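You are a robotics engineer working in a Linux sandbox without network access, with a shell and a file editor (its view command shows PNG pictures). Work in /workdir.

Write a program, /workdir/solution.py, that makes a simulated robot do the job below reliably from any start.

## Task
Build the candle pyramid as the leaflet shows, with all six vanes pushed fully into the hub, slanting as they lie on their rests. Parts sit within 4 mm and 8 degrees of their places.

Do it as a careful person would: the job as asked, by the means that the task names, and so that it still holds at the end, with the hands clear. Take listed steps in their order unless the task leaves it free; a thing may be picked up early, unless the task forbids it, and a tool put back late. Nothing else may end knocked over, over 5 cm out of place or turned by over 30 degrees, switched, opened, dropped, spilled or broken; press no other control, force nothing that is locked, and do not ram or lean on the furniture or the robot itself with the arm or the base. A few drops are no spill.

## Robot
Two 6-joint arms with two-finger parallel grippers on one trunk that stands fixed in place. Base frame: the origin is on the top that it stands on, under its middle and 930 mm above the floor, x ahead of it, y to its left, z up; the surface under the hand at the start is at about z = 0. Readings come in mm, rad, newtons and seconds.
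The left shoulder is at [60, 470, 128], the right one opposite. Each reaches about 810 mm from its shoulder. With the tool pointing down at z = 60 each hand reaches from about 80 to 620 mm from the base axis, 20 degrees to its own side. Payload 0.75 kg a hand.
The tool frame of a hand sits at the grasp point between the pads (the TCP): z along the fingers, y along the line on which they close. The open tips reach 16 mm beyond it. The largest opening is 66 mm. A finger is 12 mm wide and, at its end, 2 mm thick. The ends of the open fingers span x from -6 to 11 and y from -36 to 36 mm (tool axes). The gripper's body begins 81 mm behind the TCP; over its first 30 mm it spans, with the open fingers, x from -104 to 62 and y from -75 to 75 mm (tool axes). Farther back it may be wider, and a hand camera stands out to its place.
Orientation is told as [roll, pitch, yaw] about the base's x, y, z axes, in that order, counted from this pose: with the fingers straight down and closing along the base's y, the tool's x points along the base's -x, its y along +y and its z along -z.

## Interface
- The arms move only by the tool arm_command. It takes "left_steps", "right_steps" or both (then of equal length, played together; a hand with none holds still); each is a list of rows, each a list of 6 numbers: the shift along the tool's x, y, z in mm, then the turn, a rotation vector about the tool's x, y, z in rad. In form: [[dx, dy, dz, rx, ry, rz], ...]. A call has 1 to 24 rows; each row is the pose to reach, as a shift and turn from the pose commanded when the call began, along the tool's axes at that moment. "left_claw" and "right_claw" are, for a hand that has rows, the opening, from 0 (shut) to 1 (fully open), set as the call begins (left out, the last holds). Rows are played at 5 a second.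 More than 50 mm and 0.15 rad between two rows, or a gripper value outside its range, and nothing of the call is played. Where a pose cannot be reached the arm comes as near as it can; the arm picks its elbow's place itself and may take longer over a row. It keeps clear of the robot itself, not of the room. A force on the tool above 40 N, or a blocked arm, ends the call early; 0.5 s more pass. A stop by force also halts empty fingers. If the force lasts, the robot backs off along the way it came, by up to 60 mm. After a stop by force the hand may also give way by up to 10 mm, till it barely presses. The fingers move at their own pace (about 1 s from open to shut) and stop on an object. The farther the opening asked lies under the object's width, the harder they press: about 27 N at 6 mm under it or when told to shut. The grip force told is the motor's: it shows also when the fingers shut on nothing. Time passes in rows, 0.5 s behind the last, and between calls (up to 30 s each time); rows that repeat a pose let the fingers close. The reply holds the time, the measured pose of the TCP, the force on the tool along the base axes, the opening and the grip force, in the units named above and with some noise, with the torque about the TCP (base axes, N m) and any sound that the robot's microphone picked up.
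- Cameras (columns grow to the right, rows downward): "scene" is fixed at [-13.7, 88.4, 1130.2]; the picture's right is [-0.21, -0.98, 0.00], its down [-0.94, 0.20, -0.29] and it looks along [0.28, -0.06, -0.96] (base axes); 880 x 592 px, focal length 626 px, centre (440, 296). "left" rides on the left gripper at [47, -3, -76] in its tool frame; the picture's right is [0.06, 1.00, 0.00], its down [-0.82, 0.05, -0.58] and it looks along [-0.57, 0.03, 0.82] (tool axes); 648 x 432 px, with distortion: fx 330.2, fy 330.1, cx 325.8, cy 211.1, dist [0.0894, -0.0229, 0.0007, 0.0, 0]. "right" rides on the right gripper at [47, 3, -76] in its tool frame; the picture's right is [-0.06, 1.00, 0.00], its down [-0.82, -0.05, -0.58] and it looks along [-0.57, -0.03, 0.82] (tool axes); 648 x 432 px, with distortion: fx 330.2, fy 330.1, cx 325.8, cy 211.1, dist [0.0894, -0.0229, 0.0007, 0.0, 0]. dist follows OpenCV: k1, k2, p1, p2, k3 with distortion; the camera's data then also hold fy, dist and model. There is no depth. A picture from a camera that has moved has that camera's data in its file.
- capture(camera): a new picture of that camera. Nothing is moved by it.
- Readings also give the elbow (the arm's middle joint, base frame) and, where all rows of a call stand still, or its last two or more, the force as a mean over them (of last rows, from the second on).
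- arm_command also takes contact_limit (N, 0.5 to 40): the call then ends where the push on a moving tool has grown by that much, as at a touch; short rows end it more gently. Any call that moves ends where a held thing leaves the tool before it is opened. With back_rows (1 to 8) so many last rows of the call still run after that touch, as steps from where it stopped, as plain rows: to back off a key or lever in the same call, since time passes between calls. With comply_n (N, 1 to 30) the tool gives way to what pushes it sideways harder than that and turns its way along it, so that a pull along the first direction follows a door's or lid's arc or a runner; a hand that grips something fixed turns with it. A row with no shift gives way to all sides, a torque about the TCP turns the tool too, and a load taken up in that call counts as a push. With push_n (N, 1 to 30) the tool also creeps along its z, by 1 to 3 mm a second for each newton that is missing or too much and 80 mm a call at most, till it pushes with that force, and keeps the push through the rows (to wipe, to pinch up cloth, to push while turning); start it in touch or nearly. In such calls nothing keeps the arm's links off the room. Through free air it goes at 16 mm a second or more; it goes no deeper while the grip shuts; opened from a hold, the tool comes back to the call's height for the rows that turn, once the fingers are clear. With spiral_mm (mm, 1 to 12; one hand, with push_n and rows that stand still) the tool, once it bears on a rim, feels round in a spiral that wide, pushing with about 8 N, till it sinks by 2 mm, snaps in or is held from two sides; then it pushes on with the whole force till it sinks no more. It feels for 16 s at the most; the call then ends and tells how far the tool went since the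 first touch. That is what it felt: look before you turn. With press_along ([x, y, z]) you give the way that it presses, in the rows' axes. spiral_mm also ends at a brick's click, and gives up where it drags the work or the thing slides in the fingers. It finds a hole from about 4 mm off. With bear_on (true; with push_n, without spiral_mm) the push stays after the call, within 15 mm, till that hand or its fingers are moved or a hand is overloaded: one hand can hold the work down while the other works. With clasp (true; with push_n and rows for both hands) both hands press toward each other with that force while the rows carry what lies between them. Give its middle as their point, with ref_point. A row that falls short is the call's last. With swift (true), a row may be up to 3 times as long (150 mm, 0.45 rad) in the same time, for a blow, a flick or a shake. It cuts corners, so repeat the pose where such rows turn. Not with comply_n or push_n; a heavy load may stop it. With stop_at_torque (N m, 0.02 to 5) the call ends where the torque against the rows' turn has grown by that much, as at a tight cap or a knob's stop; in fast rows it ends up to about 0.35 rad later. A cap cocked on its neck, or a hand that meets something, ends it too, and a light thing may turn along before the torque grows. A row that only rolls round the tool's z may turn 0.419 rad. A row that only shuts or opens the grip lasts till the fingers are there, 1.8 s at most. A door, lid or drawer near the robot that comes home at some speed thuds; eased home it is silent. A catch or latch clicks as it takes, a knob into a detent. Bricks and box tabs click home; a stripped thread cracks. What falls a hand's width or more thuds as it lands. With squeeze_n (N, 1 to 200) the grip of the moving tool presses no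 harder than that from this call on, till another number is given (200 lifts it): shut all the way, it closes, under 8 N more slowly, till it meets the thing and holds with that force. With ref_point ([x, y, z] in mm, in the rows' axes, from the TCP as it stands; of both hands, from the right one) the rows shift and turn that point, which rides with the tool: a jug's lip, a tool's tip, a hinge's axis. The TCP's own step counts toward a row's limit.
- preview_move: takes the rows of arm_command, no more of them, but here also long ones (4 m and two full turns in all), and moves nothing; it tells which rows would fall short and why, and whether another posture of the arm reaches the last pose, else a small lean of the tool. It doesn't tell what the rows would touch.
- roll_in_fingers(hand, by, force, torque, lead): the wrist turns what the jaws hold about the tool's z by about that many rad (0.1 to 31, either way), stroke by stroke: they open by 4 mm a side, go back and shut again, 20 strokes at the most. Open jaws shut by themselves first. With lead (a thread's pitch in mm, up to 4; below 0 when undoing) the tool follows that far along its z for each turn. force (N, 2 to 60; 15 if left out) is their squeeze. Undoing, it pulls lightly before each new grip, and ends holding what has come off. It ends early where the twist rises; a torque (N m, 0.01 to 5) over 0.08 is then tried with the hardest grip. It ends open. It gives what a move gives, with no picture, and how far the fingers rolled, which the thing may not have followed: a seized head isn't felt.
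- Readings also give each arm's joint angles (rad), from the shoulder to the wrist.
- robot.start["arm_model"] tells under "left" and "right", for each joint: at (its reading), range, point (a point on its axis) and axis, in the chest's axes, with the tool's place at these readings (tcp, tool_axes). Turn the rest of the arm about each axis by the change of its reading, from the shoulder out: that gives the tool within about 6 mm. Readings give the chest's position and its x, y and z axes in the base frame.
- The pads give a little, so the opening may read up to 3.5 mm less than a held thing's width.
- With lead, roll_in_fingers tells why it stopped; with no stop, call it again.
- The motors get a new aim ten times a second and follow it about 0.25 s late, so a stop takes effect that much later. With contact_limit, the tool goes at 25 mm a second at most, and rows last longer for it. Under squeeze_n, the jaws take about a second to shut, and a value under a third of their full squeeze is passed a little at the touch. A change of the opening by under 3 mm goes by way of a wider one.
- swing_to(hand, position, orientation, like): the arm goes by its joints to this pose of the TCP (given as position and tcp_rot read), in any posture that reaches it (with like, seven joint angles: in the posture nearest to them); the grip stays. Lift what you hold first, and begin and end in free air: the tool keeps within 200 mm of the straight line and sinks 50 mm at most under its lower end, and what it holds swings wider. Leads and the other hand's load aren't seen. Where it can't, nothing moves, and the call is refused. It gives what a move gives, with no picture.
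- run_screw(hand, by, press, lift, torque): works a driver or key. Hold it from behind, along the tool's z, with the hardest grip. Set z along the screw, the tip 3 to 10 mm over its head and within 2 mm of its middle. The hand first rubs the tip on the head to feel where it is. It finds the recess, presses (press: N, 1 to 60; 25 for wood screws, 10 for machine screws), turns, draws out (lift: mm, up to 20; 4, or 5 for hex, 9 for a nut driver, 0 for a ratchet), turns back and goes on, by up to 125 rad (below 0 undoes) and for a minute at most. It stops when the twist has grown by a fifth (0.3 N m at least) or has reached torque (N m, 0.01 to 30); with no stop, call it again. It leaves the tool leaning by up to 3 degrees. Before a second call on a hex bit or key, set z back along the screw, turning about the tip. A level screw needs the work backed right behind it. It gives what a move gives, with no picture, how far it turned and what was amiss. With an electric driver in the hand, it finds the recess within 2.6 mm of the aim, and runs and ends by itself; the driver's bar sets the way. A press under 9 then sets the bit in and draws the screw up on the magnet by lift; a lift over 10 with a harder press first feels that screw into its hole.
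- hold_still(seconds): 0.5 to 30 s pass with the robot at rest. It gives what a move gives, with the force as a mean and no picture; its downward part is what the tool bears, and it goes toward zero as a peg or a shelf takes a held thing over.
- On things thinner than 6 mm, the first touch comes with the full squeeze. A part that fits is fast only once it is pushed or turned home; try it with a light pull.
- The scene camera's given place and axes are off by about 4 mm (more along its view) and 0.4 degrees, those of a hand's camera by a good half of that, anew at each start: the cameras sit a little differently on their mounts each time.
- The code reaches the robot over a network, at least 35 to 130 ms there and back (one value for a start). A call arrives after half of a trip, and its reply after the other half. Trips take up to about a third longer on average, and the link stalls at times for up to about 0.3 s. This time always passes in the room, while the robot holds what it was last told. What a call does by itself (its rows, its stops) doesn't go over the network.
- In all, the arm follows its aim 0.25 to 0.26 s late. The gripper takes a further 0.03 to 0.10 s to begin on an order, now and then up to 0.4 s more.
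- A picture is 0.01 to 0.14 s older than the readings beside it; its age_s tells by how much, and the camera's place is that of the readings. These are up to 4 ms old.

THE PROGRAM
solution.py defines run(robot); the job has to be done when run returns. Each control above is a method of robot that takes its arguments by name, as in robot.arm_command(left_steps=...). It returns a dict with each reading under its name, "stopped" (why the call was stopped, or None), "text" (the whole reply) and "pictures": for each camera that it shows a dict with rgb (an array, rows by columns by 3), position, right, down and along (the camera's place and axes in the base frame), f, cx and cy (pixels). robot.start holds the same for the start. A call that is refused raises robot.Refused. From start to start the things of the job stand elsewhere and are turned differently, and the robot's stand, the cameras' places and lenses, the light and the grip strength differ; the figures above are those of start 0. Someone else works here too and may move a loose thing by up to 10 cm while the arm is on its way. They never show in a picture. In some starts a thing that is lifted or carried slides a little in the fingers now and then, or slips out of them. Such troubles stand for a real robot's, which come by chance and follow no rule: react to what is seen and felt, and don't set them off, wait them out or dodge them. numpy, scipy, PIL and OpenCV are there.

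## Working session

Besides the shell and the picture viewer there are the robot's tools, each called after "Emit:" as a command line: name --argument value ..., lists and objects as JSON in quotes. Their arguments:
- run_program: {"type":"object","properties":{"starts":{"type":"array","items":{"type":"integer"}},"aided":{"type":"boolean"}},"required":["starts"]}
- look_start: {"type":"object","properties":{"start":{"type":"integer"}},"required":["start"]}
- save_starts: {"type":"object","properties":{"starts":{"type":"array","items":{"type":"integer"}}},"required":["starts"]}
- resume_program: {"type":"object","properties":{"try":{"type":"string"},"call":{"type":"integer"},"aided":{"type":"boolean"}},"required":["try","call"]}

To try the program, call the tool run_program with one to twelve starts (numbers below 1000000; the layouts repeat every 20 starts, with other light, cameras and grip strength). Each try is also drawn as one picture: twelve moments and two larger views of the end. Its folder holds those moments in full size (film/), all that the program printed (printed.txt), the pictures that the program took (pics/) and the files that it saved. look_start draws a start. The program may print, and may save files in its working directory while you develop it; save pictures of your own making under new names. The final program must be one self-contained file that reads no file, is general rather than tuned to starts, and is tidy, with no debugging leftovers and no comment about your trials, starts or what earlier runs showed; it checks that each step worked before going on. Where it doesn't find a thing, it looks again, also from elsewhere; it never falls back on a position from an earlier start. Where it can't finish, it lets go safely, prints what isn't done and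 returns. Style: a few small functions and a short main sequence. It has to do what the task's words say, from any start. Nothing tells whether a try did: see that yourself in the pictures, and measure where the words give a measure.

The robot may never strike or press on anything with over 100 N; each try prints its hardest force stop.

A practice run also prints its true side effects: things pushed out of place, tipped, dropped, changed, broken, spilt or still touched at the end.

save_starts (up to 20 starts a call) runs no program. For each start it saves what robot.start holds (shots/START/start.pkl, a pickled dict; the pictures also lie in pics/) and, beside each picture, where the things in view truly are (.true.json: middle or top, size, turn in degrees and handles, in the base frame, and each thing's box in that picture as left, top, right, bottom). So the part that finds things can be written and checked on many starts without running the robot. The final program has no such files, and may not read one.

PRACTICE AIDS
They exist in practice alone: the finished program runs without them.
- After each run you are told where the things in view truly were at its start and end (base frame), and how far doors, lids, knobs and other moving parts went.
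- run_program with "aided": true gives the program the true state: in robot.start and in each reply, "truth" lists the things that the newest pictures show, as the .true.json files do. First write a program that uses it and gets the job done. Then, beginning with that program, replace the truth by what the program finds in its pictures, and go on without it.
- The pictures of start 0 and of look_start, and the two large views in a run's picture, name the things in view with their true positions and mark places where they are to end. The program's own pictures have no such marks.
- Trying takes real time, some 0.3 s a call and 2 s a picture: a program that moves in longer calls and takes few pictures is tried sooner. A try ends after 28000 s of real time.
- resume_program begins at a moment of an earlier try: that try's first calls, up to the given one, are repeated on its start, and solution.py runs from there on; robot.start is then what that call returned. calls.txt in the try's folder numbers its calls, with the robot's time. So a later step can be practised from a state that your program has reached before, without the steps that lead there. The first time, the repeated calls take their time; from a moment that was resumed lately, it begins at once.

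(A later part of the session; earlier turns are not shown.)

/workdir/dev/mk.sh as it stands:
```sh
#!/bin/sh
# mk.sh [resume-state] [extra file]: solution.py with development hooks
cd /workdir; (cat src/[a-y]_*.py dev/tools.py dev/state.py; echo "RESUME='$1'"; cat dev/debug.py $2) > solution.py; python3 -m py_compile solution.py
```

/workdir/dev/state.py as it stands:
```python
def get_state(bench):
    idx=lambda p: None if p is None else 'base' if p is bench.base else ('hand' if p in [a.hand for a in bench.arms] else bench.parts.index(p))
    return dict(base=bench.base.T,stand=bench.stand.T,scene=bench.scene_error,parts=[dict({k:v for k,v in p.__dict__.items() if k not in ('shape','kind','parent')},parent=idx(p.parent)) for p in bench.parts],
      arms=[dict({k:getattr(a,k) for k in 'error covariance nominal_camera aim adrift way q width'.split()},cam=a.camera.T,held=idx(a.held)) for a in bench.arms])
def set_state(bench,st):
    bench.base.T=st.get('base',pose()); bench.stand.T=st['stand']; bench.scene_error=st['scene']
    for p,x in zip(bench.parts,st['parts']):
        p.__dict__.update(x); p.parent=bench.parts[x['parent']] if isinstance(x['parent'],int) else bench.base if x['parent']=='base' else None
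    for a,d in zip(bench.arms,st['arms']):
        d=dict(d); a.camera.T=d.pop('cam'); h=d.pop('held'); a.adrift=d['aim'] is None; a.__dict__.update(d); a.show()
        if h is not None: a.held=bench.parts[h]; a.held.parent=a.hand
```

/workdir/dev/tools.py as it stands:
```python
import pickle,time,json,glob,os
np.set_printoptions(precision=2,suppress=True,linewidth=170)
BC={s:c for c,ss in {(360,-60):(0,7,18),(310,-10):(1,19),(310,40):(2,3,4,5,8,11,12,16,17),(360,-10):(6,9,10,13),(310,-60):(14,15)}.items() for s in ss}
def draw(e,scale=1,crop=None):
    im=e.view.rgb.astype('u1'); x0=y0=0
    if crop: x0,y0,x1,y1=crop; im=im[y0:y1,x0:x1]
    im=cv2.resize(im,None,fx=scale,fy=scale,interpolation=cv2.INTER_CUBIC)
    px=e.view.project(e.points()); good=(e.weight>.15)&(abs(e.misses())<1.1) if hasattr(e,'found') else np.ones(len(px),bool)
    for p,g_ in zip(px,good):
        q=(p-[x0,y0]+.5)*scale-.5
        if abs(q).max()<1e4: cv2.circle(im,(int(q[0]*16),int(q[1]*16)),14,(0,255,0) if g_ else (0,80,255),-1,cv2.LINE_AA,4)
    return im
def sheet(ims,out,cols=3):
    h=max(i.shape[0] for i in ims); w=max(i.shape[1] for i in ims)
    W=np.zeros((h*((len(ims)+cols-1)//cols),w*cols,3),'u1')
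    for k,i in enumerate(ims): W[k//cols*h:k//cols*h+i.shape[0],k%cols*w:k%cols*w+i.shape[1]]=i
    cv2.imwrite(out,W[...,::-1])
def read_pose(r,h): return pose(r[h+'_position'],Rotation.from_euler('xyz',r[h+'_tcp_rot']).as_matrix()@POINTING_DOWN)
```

```bash
cd /workdir; cat dev/x_drop.py; cat dev/debug.py | head -150
```

```text
DROP={}; RNG=[None]
_go=go
def go(bench,arm,T,make_way=True):
    p=arm.held
    if p is None or DROP.get(p.kind.name) is None: return _go(bench,arm,T,make_way)
    DROP[p.kind.name]-=1
    if DROP[p.kind.name]>=0: return _go(bench,arm,T,make_way)
    del DROP[p.kind.name]
    path=route(bench,arm,arm.reach(T))
    if path: arm.follow(path[:max(1,int(len(path)*RNG[0].uniform(.1,.95)))],48.)
    print('swing DROP',p.kind.name,p.middle().round(0))
    arm.grip(min(arm.width+12,66))
    F=bench.robot.r.b if type(bench.robot.r).__name__=='Fake' else None
    if F:
        f=F.parts[bench.parts.index(p)]; f.ride(None); R=f.kind.lies[40 if f.kind is TURNTABLE else -1] if f.kind is not VANE else rot(rad(-30)*X)
        f.T=pose([-85 if f.kind is TURNTABLE else 170,RNG[0].uniform(110,130) if f.kind is TURNTABLE else RNG[0].uniform(-40,40),12-((f.shape.skin-f.kind.middle)@R[2]).min()],R)@pose(-f.kind.middle)
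    arm.grip(0)
_tr2=turn_rotor
def turn_rotor(bench,part):
    _tr2(bench,part)
    if DROP.get('forget') is not None and sum(v.fitted for v in bench.vanes)>DROP['forget']:
        del DROP['forget']; v=[v for v in bench.vanes if v.fitted][0]; v.lose(); v.setbacks=-1; print('swing FORGET')
_run2=run
def run(robot):
    RNG[0]=r=np.random.default_rng(int(abs(robot.start['pictures']['scene']['position'][0])*1000))
    n=dict(turntable=1,singer=3,pillar=4,cross=1,hub=1,vane=6)
    for k in r.choice(list(n),3,replace=False,p=[.15,.17,.17,.13,.13,.25]): DROP[str(k)]=int(r.integers(n[k]))
    if r.random()<.4: DROP['forget']=int(r.integers(1,4))
    if type(robot).__name__=='Fake': DROP.clear(); DROP.update(pillar=1,hub=0,vane=1,forget=2)
    print('swing PLAN',DROP)
    _run2(robot)

# ---- development hooks
_print=print; LOGFILE=[]
def print(*a):
    if not LOGFILE: LOGFILE.append(open('log.txt','w'))
    _print(*a,file=LOGFILE[0],flush=True)
    if str(a[0]).startswith(('Stopped','Not in','The pyr')): _print(*a)
LOG=dict(follow=[],calls=[]); NLOOK=[0]; NCALL=[0]; NOW=[0.]
def fmt(T): return '%s tilt%.1f yaw%.1f'%(T[:3,3].round(1),angle_between(T[:3,2],Z),deg(heading(T[:3,0])))
def desc(T): return 'az%.0f lean%.0f %s'%(deg(heading(T[:3,2])),angle_between(T[:3,2],-Z),'up' if T[2,0]>0 else 'dn')
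class Spy:
    def __init__(s,r): s.r=r; s.start=r.start; s.Refused=r.Refused
    def __getattr__(s,n):
        def f(**k):
            NCALL[0]+=1
            r=getattr(s.r,n)(**k)
            if r.get('time'): NOW[0]=r['time']
            extra=[l for l in r['text'].split('\n') if l and not l.startswith(('time','left_','right_','chest','stops so far')) and 'joints allow a turn' not in l] if n!='capture' else []
            if r.get('stopped') or extra: print('  ! call',NCALL[0],n,r.get('stopped'),extra)
            return r
        return f
_look=look
def look(bench,arms,doubts=None,earlier=()):
    t=time.process_time(); before=[a.tool() for a in arms]; P0={p:p.T.copy() for p in doubts or {}}
    NLOOK[0]+=1; pickle.dump(dict(state=get_state(bench),call=NCALL[0],arms=[a.name for a in arms],doubts=[(bench.parts.index(p),r) for p,r in (doubts or {}).items()]),open('K%03d.pkl'%NLOOK[0],'wb'))
    fit=_look(bench,arms,doubts,earlier)
    s=' look%d c%d t%.0f'%(NLOOK[0],NCALL[0],NOW[0])
    for a,T in zip(arms,before):
        o=offset(T,a.tool()); s+=' %s %.1fmm %.2fd'%(a.name[0],norm(o[:3]),deg(norm(o[3:])))
    s+=' marks %.2f/%d'%fit.support(*bench.landmarks())+' base %.2f'%fit.support(bench.base)[0]
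    for p,T in P0.items():
        o=offset(T,p.T); s+=' | %s %.2f/%d d%.1f,%.1f %s'%(p.kind.name,*fit.support(p),norm(o[:3]),deg(norm(o[3:])),fmt(p.world()))
    print(s+' cpu%.1f'%(time.process_time()-t))
    ims=[draw(e) for e in fit.edges[:len(arms)]]
    cv2.imwrite('L%03d.jpg'%NLOOK[0],np.hstack(ims)[...,::-1],[1,90])
    return fit
_peek=peek; LAST=['']
def peek(bench,doubts):
    P0={p:p.world() for p in doubts}
    NLOOK[0]+=1; pickle.dump(dict(state=get_state(bench),call=NCALL[0],arms=['left','right'],doubts=[(bench.parts.index(p),r) for p,r in doubts.items()]),open('K%03d.pkl'%NLOOK[0],'wb'))
    fit=_peek(bench,doubts)
    LAST[0]=' peek%d c%d t%.0f'%(NLOOK[0],NCALL[0],NOW[0])+''.join(' | %s %.2f/%d d%.1f,%.1f'%(p.kind.name,*fit.support(p),norm(offset(T,p.world())[:3]),deg(norm(offset(T,p.world())[3:]))) for p,T in P0.items())
    cv2.imwrite('L%03d.jpg'%NLOOK[0],np.hstack([draw(e) for e in fit.edges])[...,::-1],[1,90])
    return fit
_dc=Insertion.depth_check
def _depth_check(self):
    sf=self.place.shortfall; got=[]
    self.place.shortfall=lambda k,p:(got.append((sf(k,p),offset(self.place.poses[k],p.world()))),got[-1][0])[1]
    r=_dc(self); del self.place.shortfall
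    print(LAST[0],'=> short %.1f aside %.1f'%got[0][0][:2],'rot',deg(got[0][1][3:]).round(1),'off',got[0][1][:3].round(1),'' if r[0]<99 else 'REJECTED'); return r
Insertion.depth_check=_depth_check
_judge=judge
def judge(part,place):
    k=int(np.argmin([s[1]+.2*s[2] for s in [place.shortfall(k,part) for k in range(len(place.seats))]])); r=_judge(part,place)
    print(' judged',part.kind.name,r,'short %.1f aside %.1f turned %.1f'%place.shortfall(k,part)); return r
_ri=Insertion.run_in
def _run_in(self,d):
    _ri(self,d); print('   run_in',d,'miss',(self.part.world()[:3,3]-self.lead(d)[:3,3]).round(1),'nudge',self.nudge.round(1))
Insertion.run_in=_run_in
_ft=find_turn
def find_turn(bench,h,views):
    y=heading(h.T[:3,0]); _ft(bench,h,views); d=deg(wrap(heading(h.T[:3,0])-y))
    if abs(d)>1.5: print('   holes %s %.1f'%(h.kind.name[:3],d))
_follow=Arm.follow
def follow(self,path,*a,**k):
    q0=self.q; r=_follow(self,path,*a,**k)
    LOG['follow'].append((self.name,NOW[0],q0,np.array(path),self.aim,self.q,self.way.copy(),0,None,self.held.kind.name if self.held else None))
    return r
Arm.follow=follow
_bg=best_grasp; QUIET=[0]
def best_grasp(bench,part,place,arms):
    t=time.process_time(); c,arm,g=_bg(bench,part,place,arms)
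    if not QUIET[0]: print(' grasp',part.kind.name,arm.name,fmt(part.world()),None if g is None else desc(part.world()@g),'cost %.1f cpu%.1f'%(c,time.process_time()-t))
    return c,arm,g
_stg=staging
def staging(*a):
    QUIET[0]=1; t=time.process_time(); r=_stg(*a); QUIET[0]=0; print(' staging',r and len(r.seats),'cpu%.1f'%(time.process_time()-t)); return r
_grip=Arm.grip
def grip(self,w,**k):
    _grip(self,w,**k)
    if w==0: print('  gripped',self.width)
Arm.grip=grip
_id=identify
def identify(views,part):
    t=time.process_time(); r=_id(views,part); print(' identify',part.kind.name,r,fmt(part.T),'cpu%.1f'%(time.process_time()-t)); return r
def save_state(bench,tag):
    pickle.dump(get_state(bench),open('S%04d.pkl'%NCALL[0],'wb')); print('== state',tag,'call',NCALL[0],'t%.0f'%NOW[0])
def load_state(bench,f):
    set_state(bench,pickle.load(open(f,'rb'))); NCALL[0]=int(f[-8:-4])
_fp=fit_part
def fit_part(bench,part):
    save_state(bench,'before %s %d'%(part.kind.name,bench.parts.index(part))); return _fp(bench,part)
_ph=press_home; _tr=turn_rotor; _pa=put_aside
def press_home(bench,part):
    save_state(bench,'before press %d'%bench.parts.index(part)); return _ph(bench,part)
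def turn_rotor(bench,part):
    save_state(bench,'before rotor %d'%bench.parts.index(part)); _tr(bench,part); print('swing left %.0f'%deg(turn_to_face(bench,part.world()[:3,0])-np.pi/3))
_fb=follow_base
def follow_base(bench,views):
    try: _fb(bench,views)
    finally: print('swing base',fmt(bench.base.T))
def put_aside(bench,part): print('staging aside'); _pa(bench,part)
_ca=clear_away
def clear_away(bench,part,gap):
    r=_ca(bench,part,gap)
    if r: print('swing cleared')
    return r
_build=build
def build(bench):
    try: _build(bench)
    except Failed: raise
    except Exception:
        import traceback; print('Trace',traceback.format_exc()); raise
_fih=find_in_hand
def find_in_hand(part,seen):
    T=part.T; r=_fih(part,seen)
    if r: print('swing slid',offset(T,part.T)[:3].round(0),deg(offset(T,part.T)[3:]).round(0))
    return r
_run=run
def run(robot):
    try:
        robot=Spy(robot)
        if not RESUME: return _run(robot)
        robot.start=dict(robot.start,pictures=pickle.load(open('/workdir/shots/0/start.pkl','rb'))['pictures'])
        if 'left_position' not in robot.start: robot.start.update({k:v for k,v in robot.hold_still(seconds=.5).items() if k!='pictures'})
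        bench=Bench(robot); load_state(bench,'/workdir/runs/'+RESUME); resumed(bench)
    finally: pickle.dump(LOG,open('log.pkl','wb'))
def resumed(bench):
    try: build(bench)
    except Failed as e: print('Stopped:',e)
    finish(bench)
_route=route
def route(bench,arm,goal):
    t=time.process_time(); r=_route(bench,arm,goal); t=time.process_time()-t
    if t>1.5: print('  route cpu%.1f'%t)
    if r is None:
        print('no route',arm.name,deg(arm.q),deg(goal),[gap_at(bench,arm,q,20) for q in (arm.q,goal)])
    return r
```

```bash
cd /workdir; cat src/i_hands.py
```

```text
# ---------------------------------------------------------------- finding a part and taking it

SURVEY = ((0, 150, 350, 60, 60), (60, 200, 300, 55, 0), (0, 80, 280, 40, 80), (-60, 220, 300, 60, 130),
          (30, 260, 300, 75, 50))           # x, y, distance, dip and azimuth of views of the left half


def look_around(bench, arm, views, done=lambda: False):
    """Look over the arm's half of the table and note the lost parts that show."""
    for x, y, distance, dip, azimuth in views:
        if done():
            break
        with contextlib.suppress(Failed):
            points = np.array([[x, y * arm.side, 30.0]])
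            go(bench, arm, viewpoint(bench, arm, points, distance, dip, rad(-arm.side * azimuth)))
            spot_lost(bench, look(bench, [arm]).views[0])
    park(bench, arm)


def nearer_arm(bench, point):
    return bench.left if point[1] > 60 else bench.right


def search(bench, part):
    """Look for a lost part: round its last place, then with the scene camera, then all over with each hand."""
    for arm in bench.arms:
        park(bench, arm)
    if part.kind is VANE and bench.hub.fitted and find_in_socket(bench, scene_view(bench), part):
        return
    if part.last_place is not None:
        x, y, _ = part.last_place
        arm = nearer_arm(bench, part.last_place)
        look_around(bench, arm, [(x, y * arm.side, 330, 70, 90), (x, y * arm.side, 330, 50, 0)], lambda: part.found)
    if not part.found:
        spot_lost(bench, scene_view(bench))
    for arm in bench.arms:
        if not part.found:
            look_around(bench, arm, SURVEY, lambda: part.found)
    if not part.found:
        part.blanks.clear()
        raise Failed(f'the {part.kind.name} was not found')


def examine(bench, part):
    """Look at a roughly known part from close by, and from a second side if need be; returns the views."""
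    views, azimuth, wanted = [], None, 2 if part.setbacks % 3 == 2 else 1
    for dip in (60, 50):
        points = part.middle() + np.array([0 * Z, 12 * X, -12 * X, 12 * Y, -12 * Y])
        arm = nearer_arm(bench, points[0])
        go(bench, arm, viewpoint(bench, arm, points, 140 + 1.6 * part.kind.radius, dip, across=azimuth))
        views += look(bench, [arm]).views
        azimuth = heading(views[-1].world()[:3, 2])
        if identify(views, part) and norm(part.middle() - points[0]) < 130 and len(views) >= wanted:
            if part is bench.turntable:
                find_turn(bench, part, views)
            return views
        part.found = True
    part.blanks.append(points[0])
    part.lose()
    raise Failed(f'the {part.kind.name} is not where it was seen')


def close_in(arm, T):
    """Take the tool the last bit to a pose, making up for what the arm falls short by; False if it is blocked."""
    nudge = np.zeros(3)
    for back, tolerance in ((14, 0), (0, 1.8), (0, 2.2), (0, 0)):
        arm.move(shifted(backed(T, back), nudge), 8.0)
        miss = apply(arm.tool(), PAD) - apply(backed(T, back), PAD)
        if norm(miss) < tolerance or back == 0 and norm(miss) > 7:
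            break
        nudge -= 0.7 * miss
    return norm(miss) <= 7


def take_hold(bench, arm, part, grip, views=()):
    """Shut the fingers on a part, after a last look that it is still there."""
    go(bench, arm, backed(part.world() @ grip, 55))
    part.sure, part.last_place, part.blanks = False, part.middle(), []
    fit = look(bench, [arm], {part: part.spread(2.5, 4)}, views).first_view()
    if not borne_out(fit, part):
        raise Failed(f'the {part.kind.name} is not as it was seen')
    if part.parent is None:
        part.unsink(fit.views[0].eye(), 3.5)
    arm.grip(reach_for(bench, arm, part, grip)[1])
    try:
        if not close_in(arm, part.world() @ grip):
            raise Failed(f'the fingers were held back on their way to the {part.kind.name}')
        arm.grip(0)
        if abs(arm.width + 1.3 - part.kind.width(grip)) > 3.5:
            raise Failed(f'the fingers shut to {arm.width:.1f} mm on the {part.kind.name}')
    except Failed:
        let_go(arm, part)
        raise
    part.ride(arm.hand)
    part.T[1, 3] -= apply(part.T, apply(grip, PAD))[1]
    arm.held, part.fitted = part, False


def lift(arm):
    axis = arm.held.world()[:3, 2]
    arm.move(shifted(arm.tool(), 18 * (axis if axis[2] > 0.85 else Z) + 17 * Z), 12.0)


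def let_go(arm, part):
    """Ease the arm, open the fingers and draw them back."""
    arm.ease()
    if arm.held:
        part.ride(None)
    arm.held = None
    arm.grip(np.clip(arm.width + 13, 30, FULL_OPENING))
    arm.move(backed(arm.tool(), 45), 20.0)
    arm.grip(FULL_OPENING)


def lay_down(bench, arm, place):
    part = arm.held
    seat = seat_for(bench, arm, place)
    if seat is None:
        raise Failed(f'no place to lay the {part.kind.name} down')
    go(bench, arm, place.short_of(seat, 32) @ inv(part.T))
    look(bench, [arm], {part: part.spread(2, 4)})
    close_in(arm, place.short_of(seat, 0.5) @ inv(part.T))
    let_go(arm, part)


def put_aside(bench, part):
    """Lay a held part down; a round one is rolled so that the fingers point down, and a pillar is let go at a slant."""
    if part.kind.round:
        lie = rot(rad(72) * Y) if part.kind is PILLAR else part.lying
        part.lying = min((lie @ rot(rad(a) * Z) for a in range(0, 360, 15)), key=lambda R: R[2] @ part.T[2, :3])
    seats, costs = resting_poses(bench, part)
    lay_down(bench, bench.arm_with(part), Place(bench.mat, seats, 0, -part.lying[2], costs))


def handy_lie(part):
    """How the part had best be laid down: a hub that is upside down is first turned on its side."""
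    R = part.world()[:3, :3]
    if part.kind is PILLAR or part.kind is HUB and R[2, 2] < -0.3:
        return rot_between(R[:, 2], level(heading(R[:, 2]))) @ R
    return np.eye(3) if part.kind in (VANE, CROSS) else R


def move_over(bench, part, place, views):
    """Lay the part down elsewhere with whichever hand can; False if neither can."""
    _, arm, grip = best_grasp(bench, part, place, bench.arms)
    if grip is not None:
        take_hold(bench, arm, part, grip, views)
        lift(arm)
        lay_down(bench, arm, place)
    return grip is not None


def clear_away(bench, part, gap):
    """Move the loose part, if any, that would come within this gap of the part as that is lifted."""
    lifted = [Frame(shifted(part.world(), up * Z), part.shape) for up in (8, 16, 24)]
    gaps = {p: clearance(lifted, [p], gap) for p in bench.parts if p.found and p.parent is None and p is not part}
    other = min(gaps, key=gaps.get, default=None)
    if other is None or gaps[other] >= gap:
        return False
    views = examine(bench, other)
    other.lying = handy_lie(other)
    seats = [T for T in resting_poses(bench, other)[0] if norm(apply(T, other.kind.middle) - part.middle()) > 120]
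    return bool(seats) and move_over(bench, other, Place(bench.mat, seats, 0, -other.lying[2]), views)


def pick(bench, part, place, arms, views):
    """Grip the part with the hand that can best put it in its place, laying it down once if it lies awkwardly."""
    if part.parent is None and clear_away(bench, part, 0.5):
        views = examine(bench, part)
    part.lying = handy_lie(part)
    cost, arm, grip = best_grasp(bench, part, place, arms)
    limit = min(cost - 1.5, 2 * AWKWARD)
    stage = staging(bench, part, place, arms, limit) if cost > AWKWARD and part.parent is None else None
    if stage and move_over(bench, part, stage, views):
        views = examine(bench, part)
        cost, arm, grip = best_grasp(bench, part, place, arms)
    if grip is None:
        part.sure = False
        clear_away(bench, part, 25)
        raise Failed(f'no grasp for the {part.kind.name}')
    take_hold(bench, arm, part, grip, views)
    return arm


# ---------------------------------------------------------------- putting a part in

HOME = 1.0          # a part counts as home when it is seen to be no more than this short of its seat


class Insertion:
    """One hand puts its part in a place while the other hand's camera watches from the side."""

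    stroke = 5.0        # how far the first stroke goes in
    bite = 3.0          # how far the tip has to be in before it is worth pushing again
    patience = 4        # how often a part that sticks is pushed again
    relief = 0.0        # how far a tip that is barely in is lifted off the rim that it bears on

    def __init__(self, bench, arm, place):
        self.bench, self.arm, self.part, self.place = bench, arm, arm.held, place
        self.seat, self.nudge = self.seat_in(place), np.zeros(3)

    def seat_in(self, place):
        seat = seat_for(self.bench, self.arm, place)
        if seat is None:
            raise Failed(f'no way to put the {self.part.kind.name} in as it is held')
        return seat

    def lead(self, distance):
        """The part's pose on its way in, with its tip this far in front of the hole."""
        return self.place.short_of(self.seat, self.place.depth + distance)

    def tool_for(self, T):
        return shifted(T, self.nudge) @ inv(self.part.T)

    def move_to(self, short, pace=3.0, rise=0.0):
        self.arm.move(self.tool_for(shifted(self.place.short_of(self.seat, short), rise * Z)), pace)

    def doubts(self, shift, tilt, sway):
        part, holder = self.part, self.place.holder
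        doubts = {part: part.spread(shift, tilt, apply(inv(part.T), PAD) if self.arm.held else None)}
        if isinstance(holder, Part):
            doubts[holder] = holder.spread(sway, [1.5, 1.5, 5])
        return doubts

    def seen(self, fit):
        return borne_out(fit, self.part) and (self.place.holder is self.bench.base or borne_out(fit, self.place.holder))

    def measure(self, shift, tilt):
        """See how the part sits in the fingers, and how its holder stands."""
        part, holder = self.part, self.place.holder
        for widen in (1, 2):
            before = part.T
            fit = look(self.bench, self.bench.arms, self.doubts(shift * widen, tilt * widen, 0.8))
            seen, part_seen = self.seen(fit), borne_out(fit, part)
            if not part_seen:
                part.T = before
            slid = fit.support(part)[0] < 0.55 and find_in_hand(part, fit)
            if part.kind is SINGER or part_seen and not seen:
                find_turn(self.bench, holder, fit.views)
            if seen and not slid:
                return
        raise Failed(f'the {part.kind.name} was not seen in front of its hole')

    def depth_check(self):
        """See how far the part is short of its seat and off its hole, while its holder may be giving way."""
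        holder, rest = self.place.holder, self.place.holder.T
        seen = self.seen(peek(self.bench, self.doubts(0.8, 1.5, 3.0)))
        short, aside, _ = self.place.shortfall(self.seat, self.part)
        miss = np.clip((self.part.world() - self.place.short_of(self.seat, short))[:3, 3], -1.5, 1.5)
        holder.T = rest @ turn(seen * offset(rest, holder.T)[5] * Z)
        return short if seen and aside < 3.5 else np.inf, seen * miss

    def run_in(self, distance):
        """Run up to this distance from the hole; in free air, learn from the miss."""
        goal = self.lead(distance)
        self.arm.run_up(self.tool_for(goal), unit(self.lead(0)[:3, 3] - self.lead(1)[:3, 3]))
        if distance > 0:
            self.nudge -= 0.5 * (self.part.world()[:3, 3] - goal[:3, 3])

    def push_on(self, short, rise=0.0):
        """Push in steps while the part gives, easing off where it sticks; returns the least shortfall seen."""
        depth, stalls = self.place.depth, 0
        while HOME < short < depth - 0.3 and stalls < self.patience:
            barely = short > depth - 3
            self.move_to(max(short - (4.5 if barely else 8), -2), rise=barely * rise + stalls * self.relief)
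            before, short = short, min(short, self.depth_check()[0])
            if short > depth - self.bite:
                break
            if short > before - 1:
                stalls += 1
                self.move_to(short + 0.5, rise=stalls * self.relief)
        return short

    def enter(self):
        """Stroke the tip into the hole, aiming anew after each miss; returns how far it stays short."""
        go(self.bench, self.arm, self.tool_for(self.lead(32)))
        self.measure(2, 4)
        self.run_in(12)
        self.run_in(4)
        for _ in range(7):
            self.measure(1, 2)
            self.seat_in(self.place.only(self.seat))
            self.run_in(-self.stroke)
            short, miss = self.depth_check()
            short = self.push_on(short, self.relief * np.clip(0.8 - 1.5 * miss[2], 0.4, 1.6))
            if short < self.place.depth - 5.5:
                return short
            self.nudge -= 0.5 * miss
            self.move_to(self.place.depth + 7, 8.0, 5 * self.relief)
        raise Failed(f'the {self.part.kind.name} does not go into its hole')

    def run(self):
        """Put the part in, let go, and see that it stays in its hole."""
        part, place = self.part, self.place
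        home = self.tool_for(place.poses[self.seat])
        points = np.array([place.short_of(self.seat, place.depth + distance)[:3, 3] for distance in (1, 10, 25, 40)])
        watch(self.bench, self.arm, [home, backed(home, 45), self.tool_for(self.lead(35))], points, self.arm.width + 13)
        inside = place.entered(part) is not None
        short = self.push_on(place.shortfall(self.seat, part)[0]) if inside else self.enter()
        let_go(self.arm, part)
        part.T = place.short_of(self.seat, short)
        if not self.stays():
            raise Failed(f'the {part.kind.name} is not home in its seat')

    def stays(self):
        self.part.sure = borne_out(look(self.bench, self.bench.arms, self.doubts(1.5, 3, 1.0)), self.part)
        return judge(self.part, self.place)


class ShaftInsertion(Insertion):
    """The cross and the hub go over the tip of the shaft, which leans a little."""

    def lead(self, distance):
        lean = apply(self.bench.turntable.world(), SHAFT_LENGTH * Z) - self.bench.base.T[:3, 3]
        return shifted(super().lead(distance), lean * [1, 1, 0])

    def doubts(self, shift, tilt, sway):
        turntable = self.bench.turntable
        return {**super().doubts(shift, tilt, sway), turntable: turntable.spread(0.2, [0.8, 0.8, 5], 0 * Z)}


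class VaneInsertion(Insertion):
    """A socket has no chamfer: the stem comes in from above at a slant, so that its lower edge drops in first."""

    stroke, bite, patience, relief = 3.5, 1.0, 2, 1.2

    def lead(self, distance):
        return super().lead(distance) @ pose((1.3 * distance + 3.8) * Z, rot(rad(5) * Y))

    def stays(self):
        """The hub may swing as the fingers open; a vane that is not quite home is pressed in later."""
        self.part.ride(self.bench.hub)
        recheck(self.bench, self.bench.riders(self.bench.hub)[1:])
        return self.part.parent is self.bench.hub


def judge(part, place):
    """Note whether a part that has been let go sits in its hole, and whether it is home or still is."""
    seat = place.entered(part) if part.sure else None
    part.ride(None if seat is None else place.holder)
    slack = min(0.3 + part.setbacks / 3, 1) if part.kind is VANE and not part.fitted else 1.2
    part.fitted = False
    if seat is not None:
        short = place.shortfall(seat, part)[0]
        part.T[:3, 3] = apply(place.seats[seat], -short * place.way)
        part.fitted = short < HOME + slack
    return part.fitted
```

```bash
cd /workdir; dev/mk.sh '' dev/x_drop.py; tail -3 solution.py
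```

```text
    if type(robot).__name__=='Fake': DROP.clear(); DROP.update(pillar=1,hub=0,vane=1,forget=2)
    print('swing PLAN',DROP)
    _run2(robot)
```

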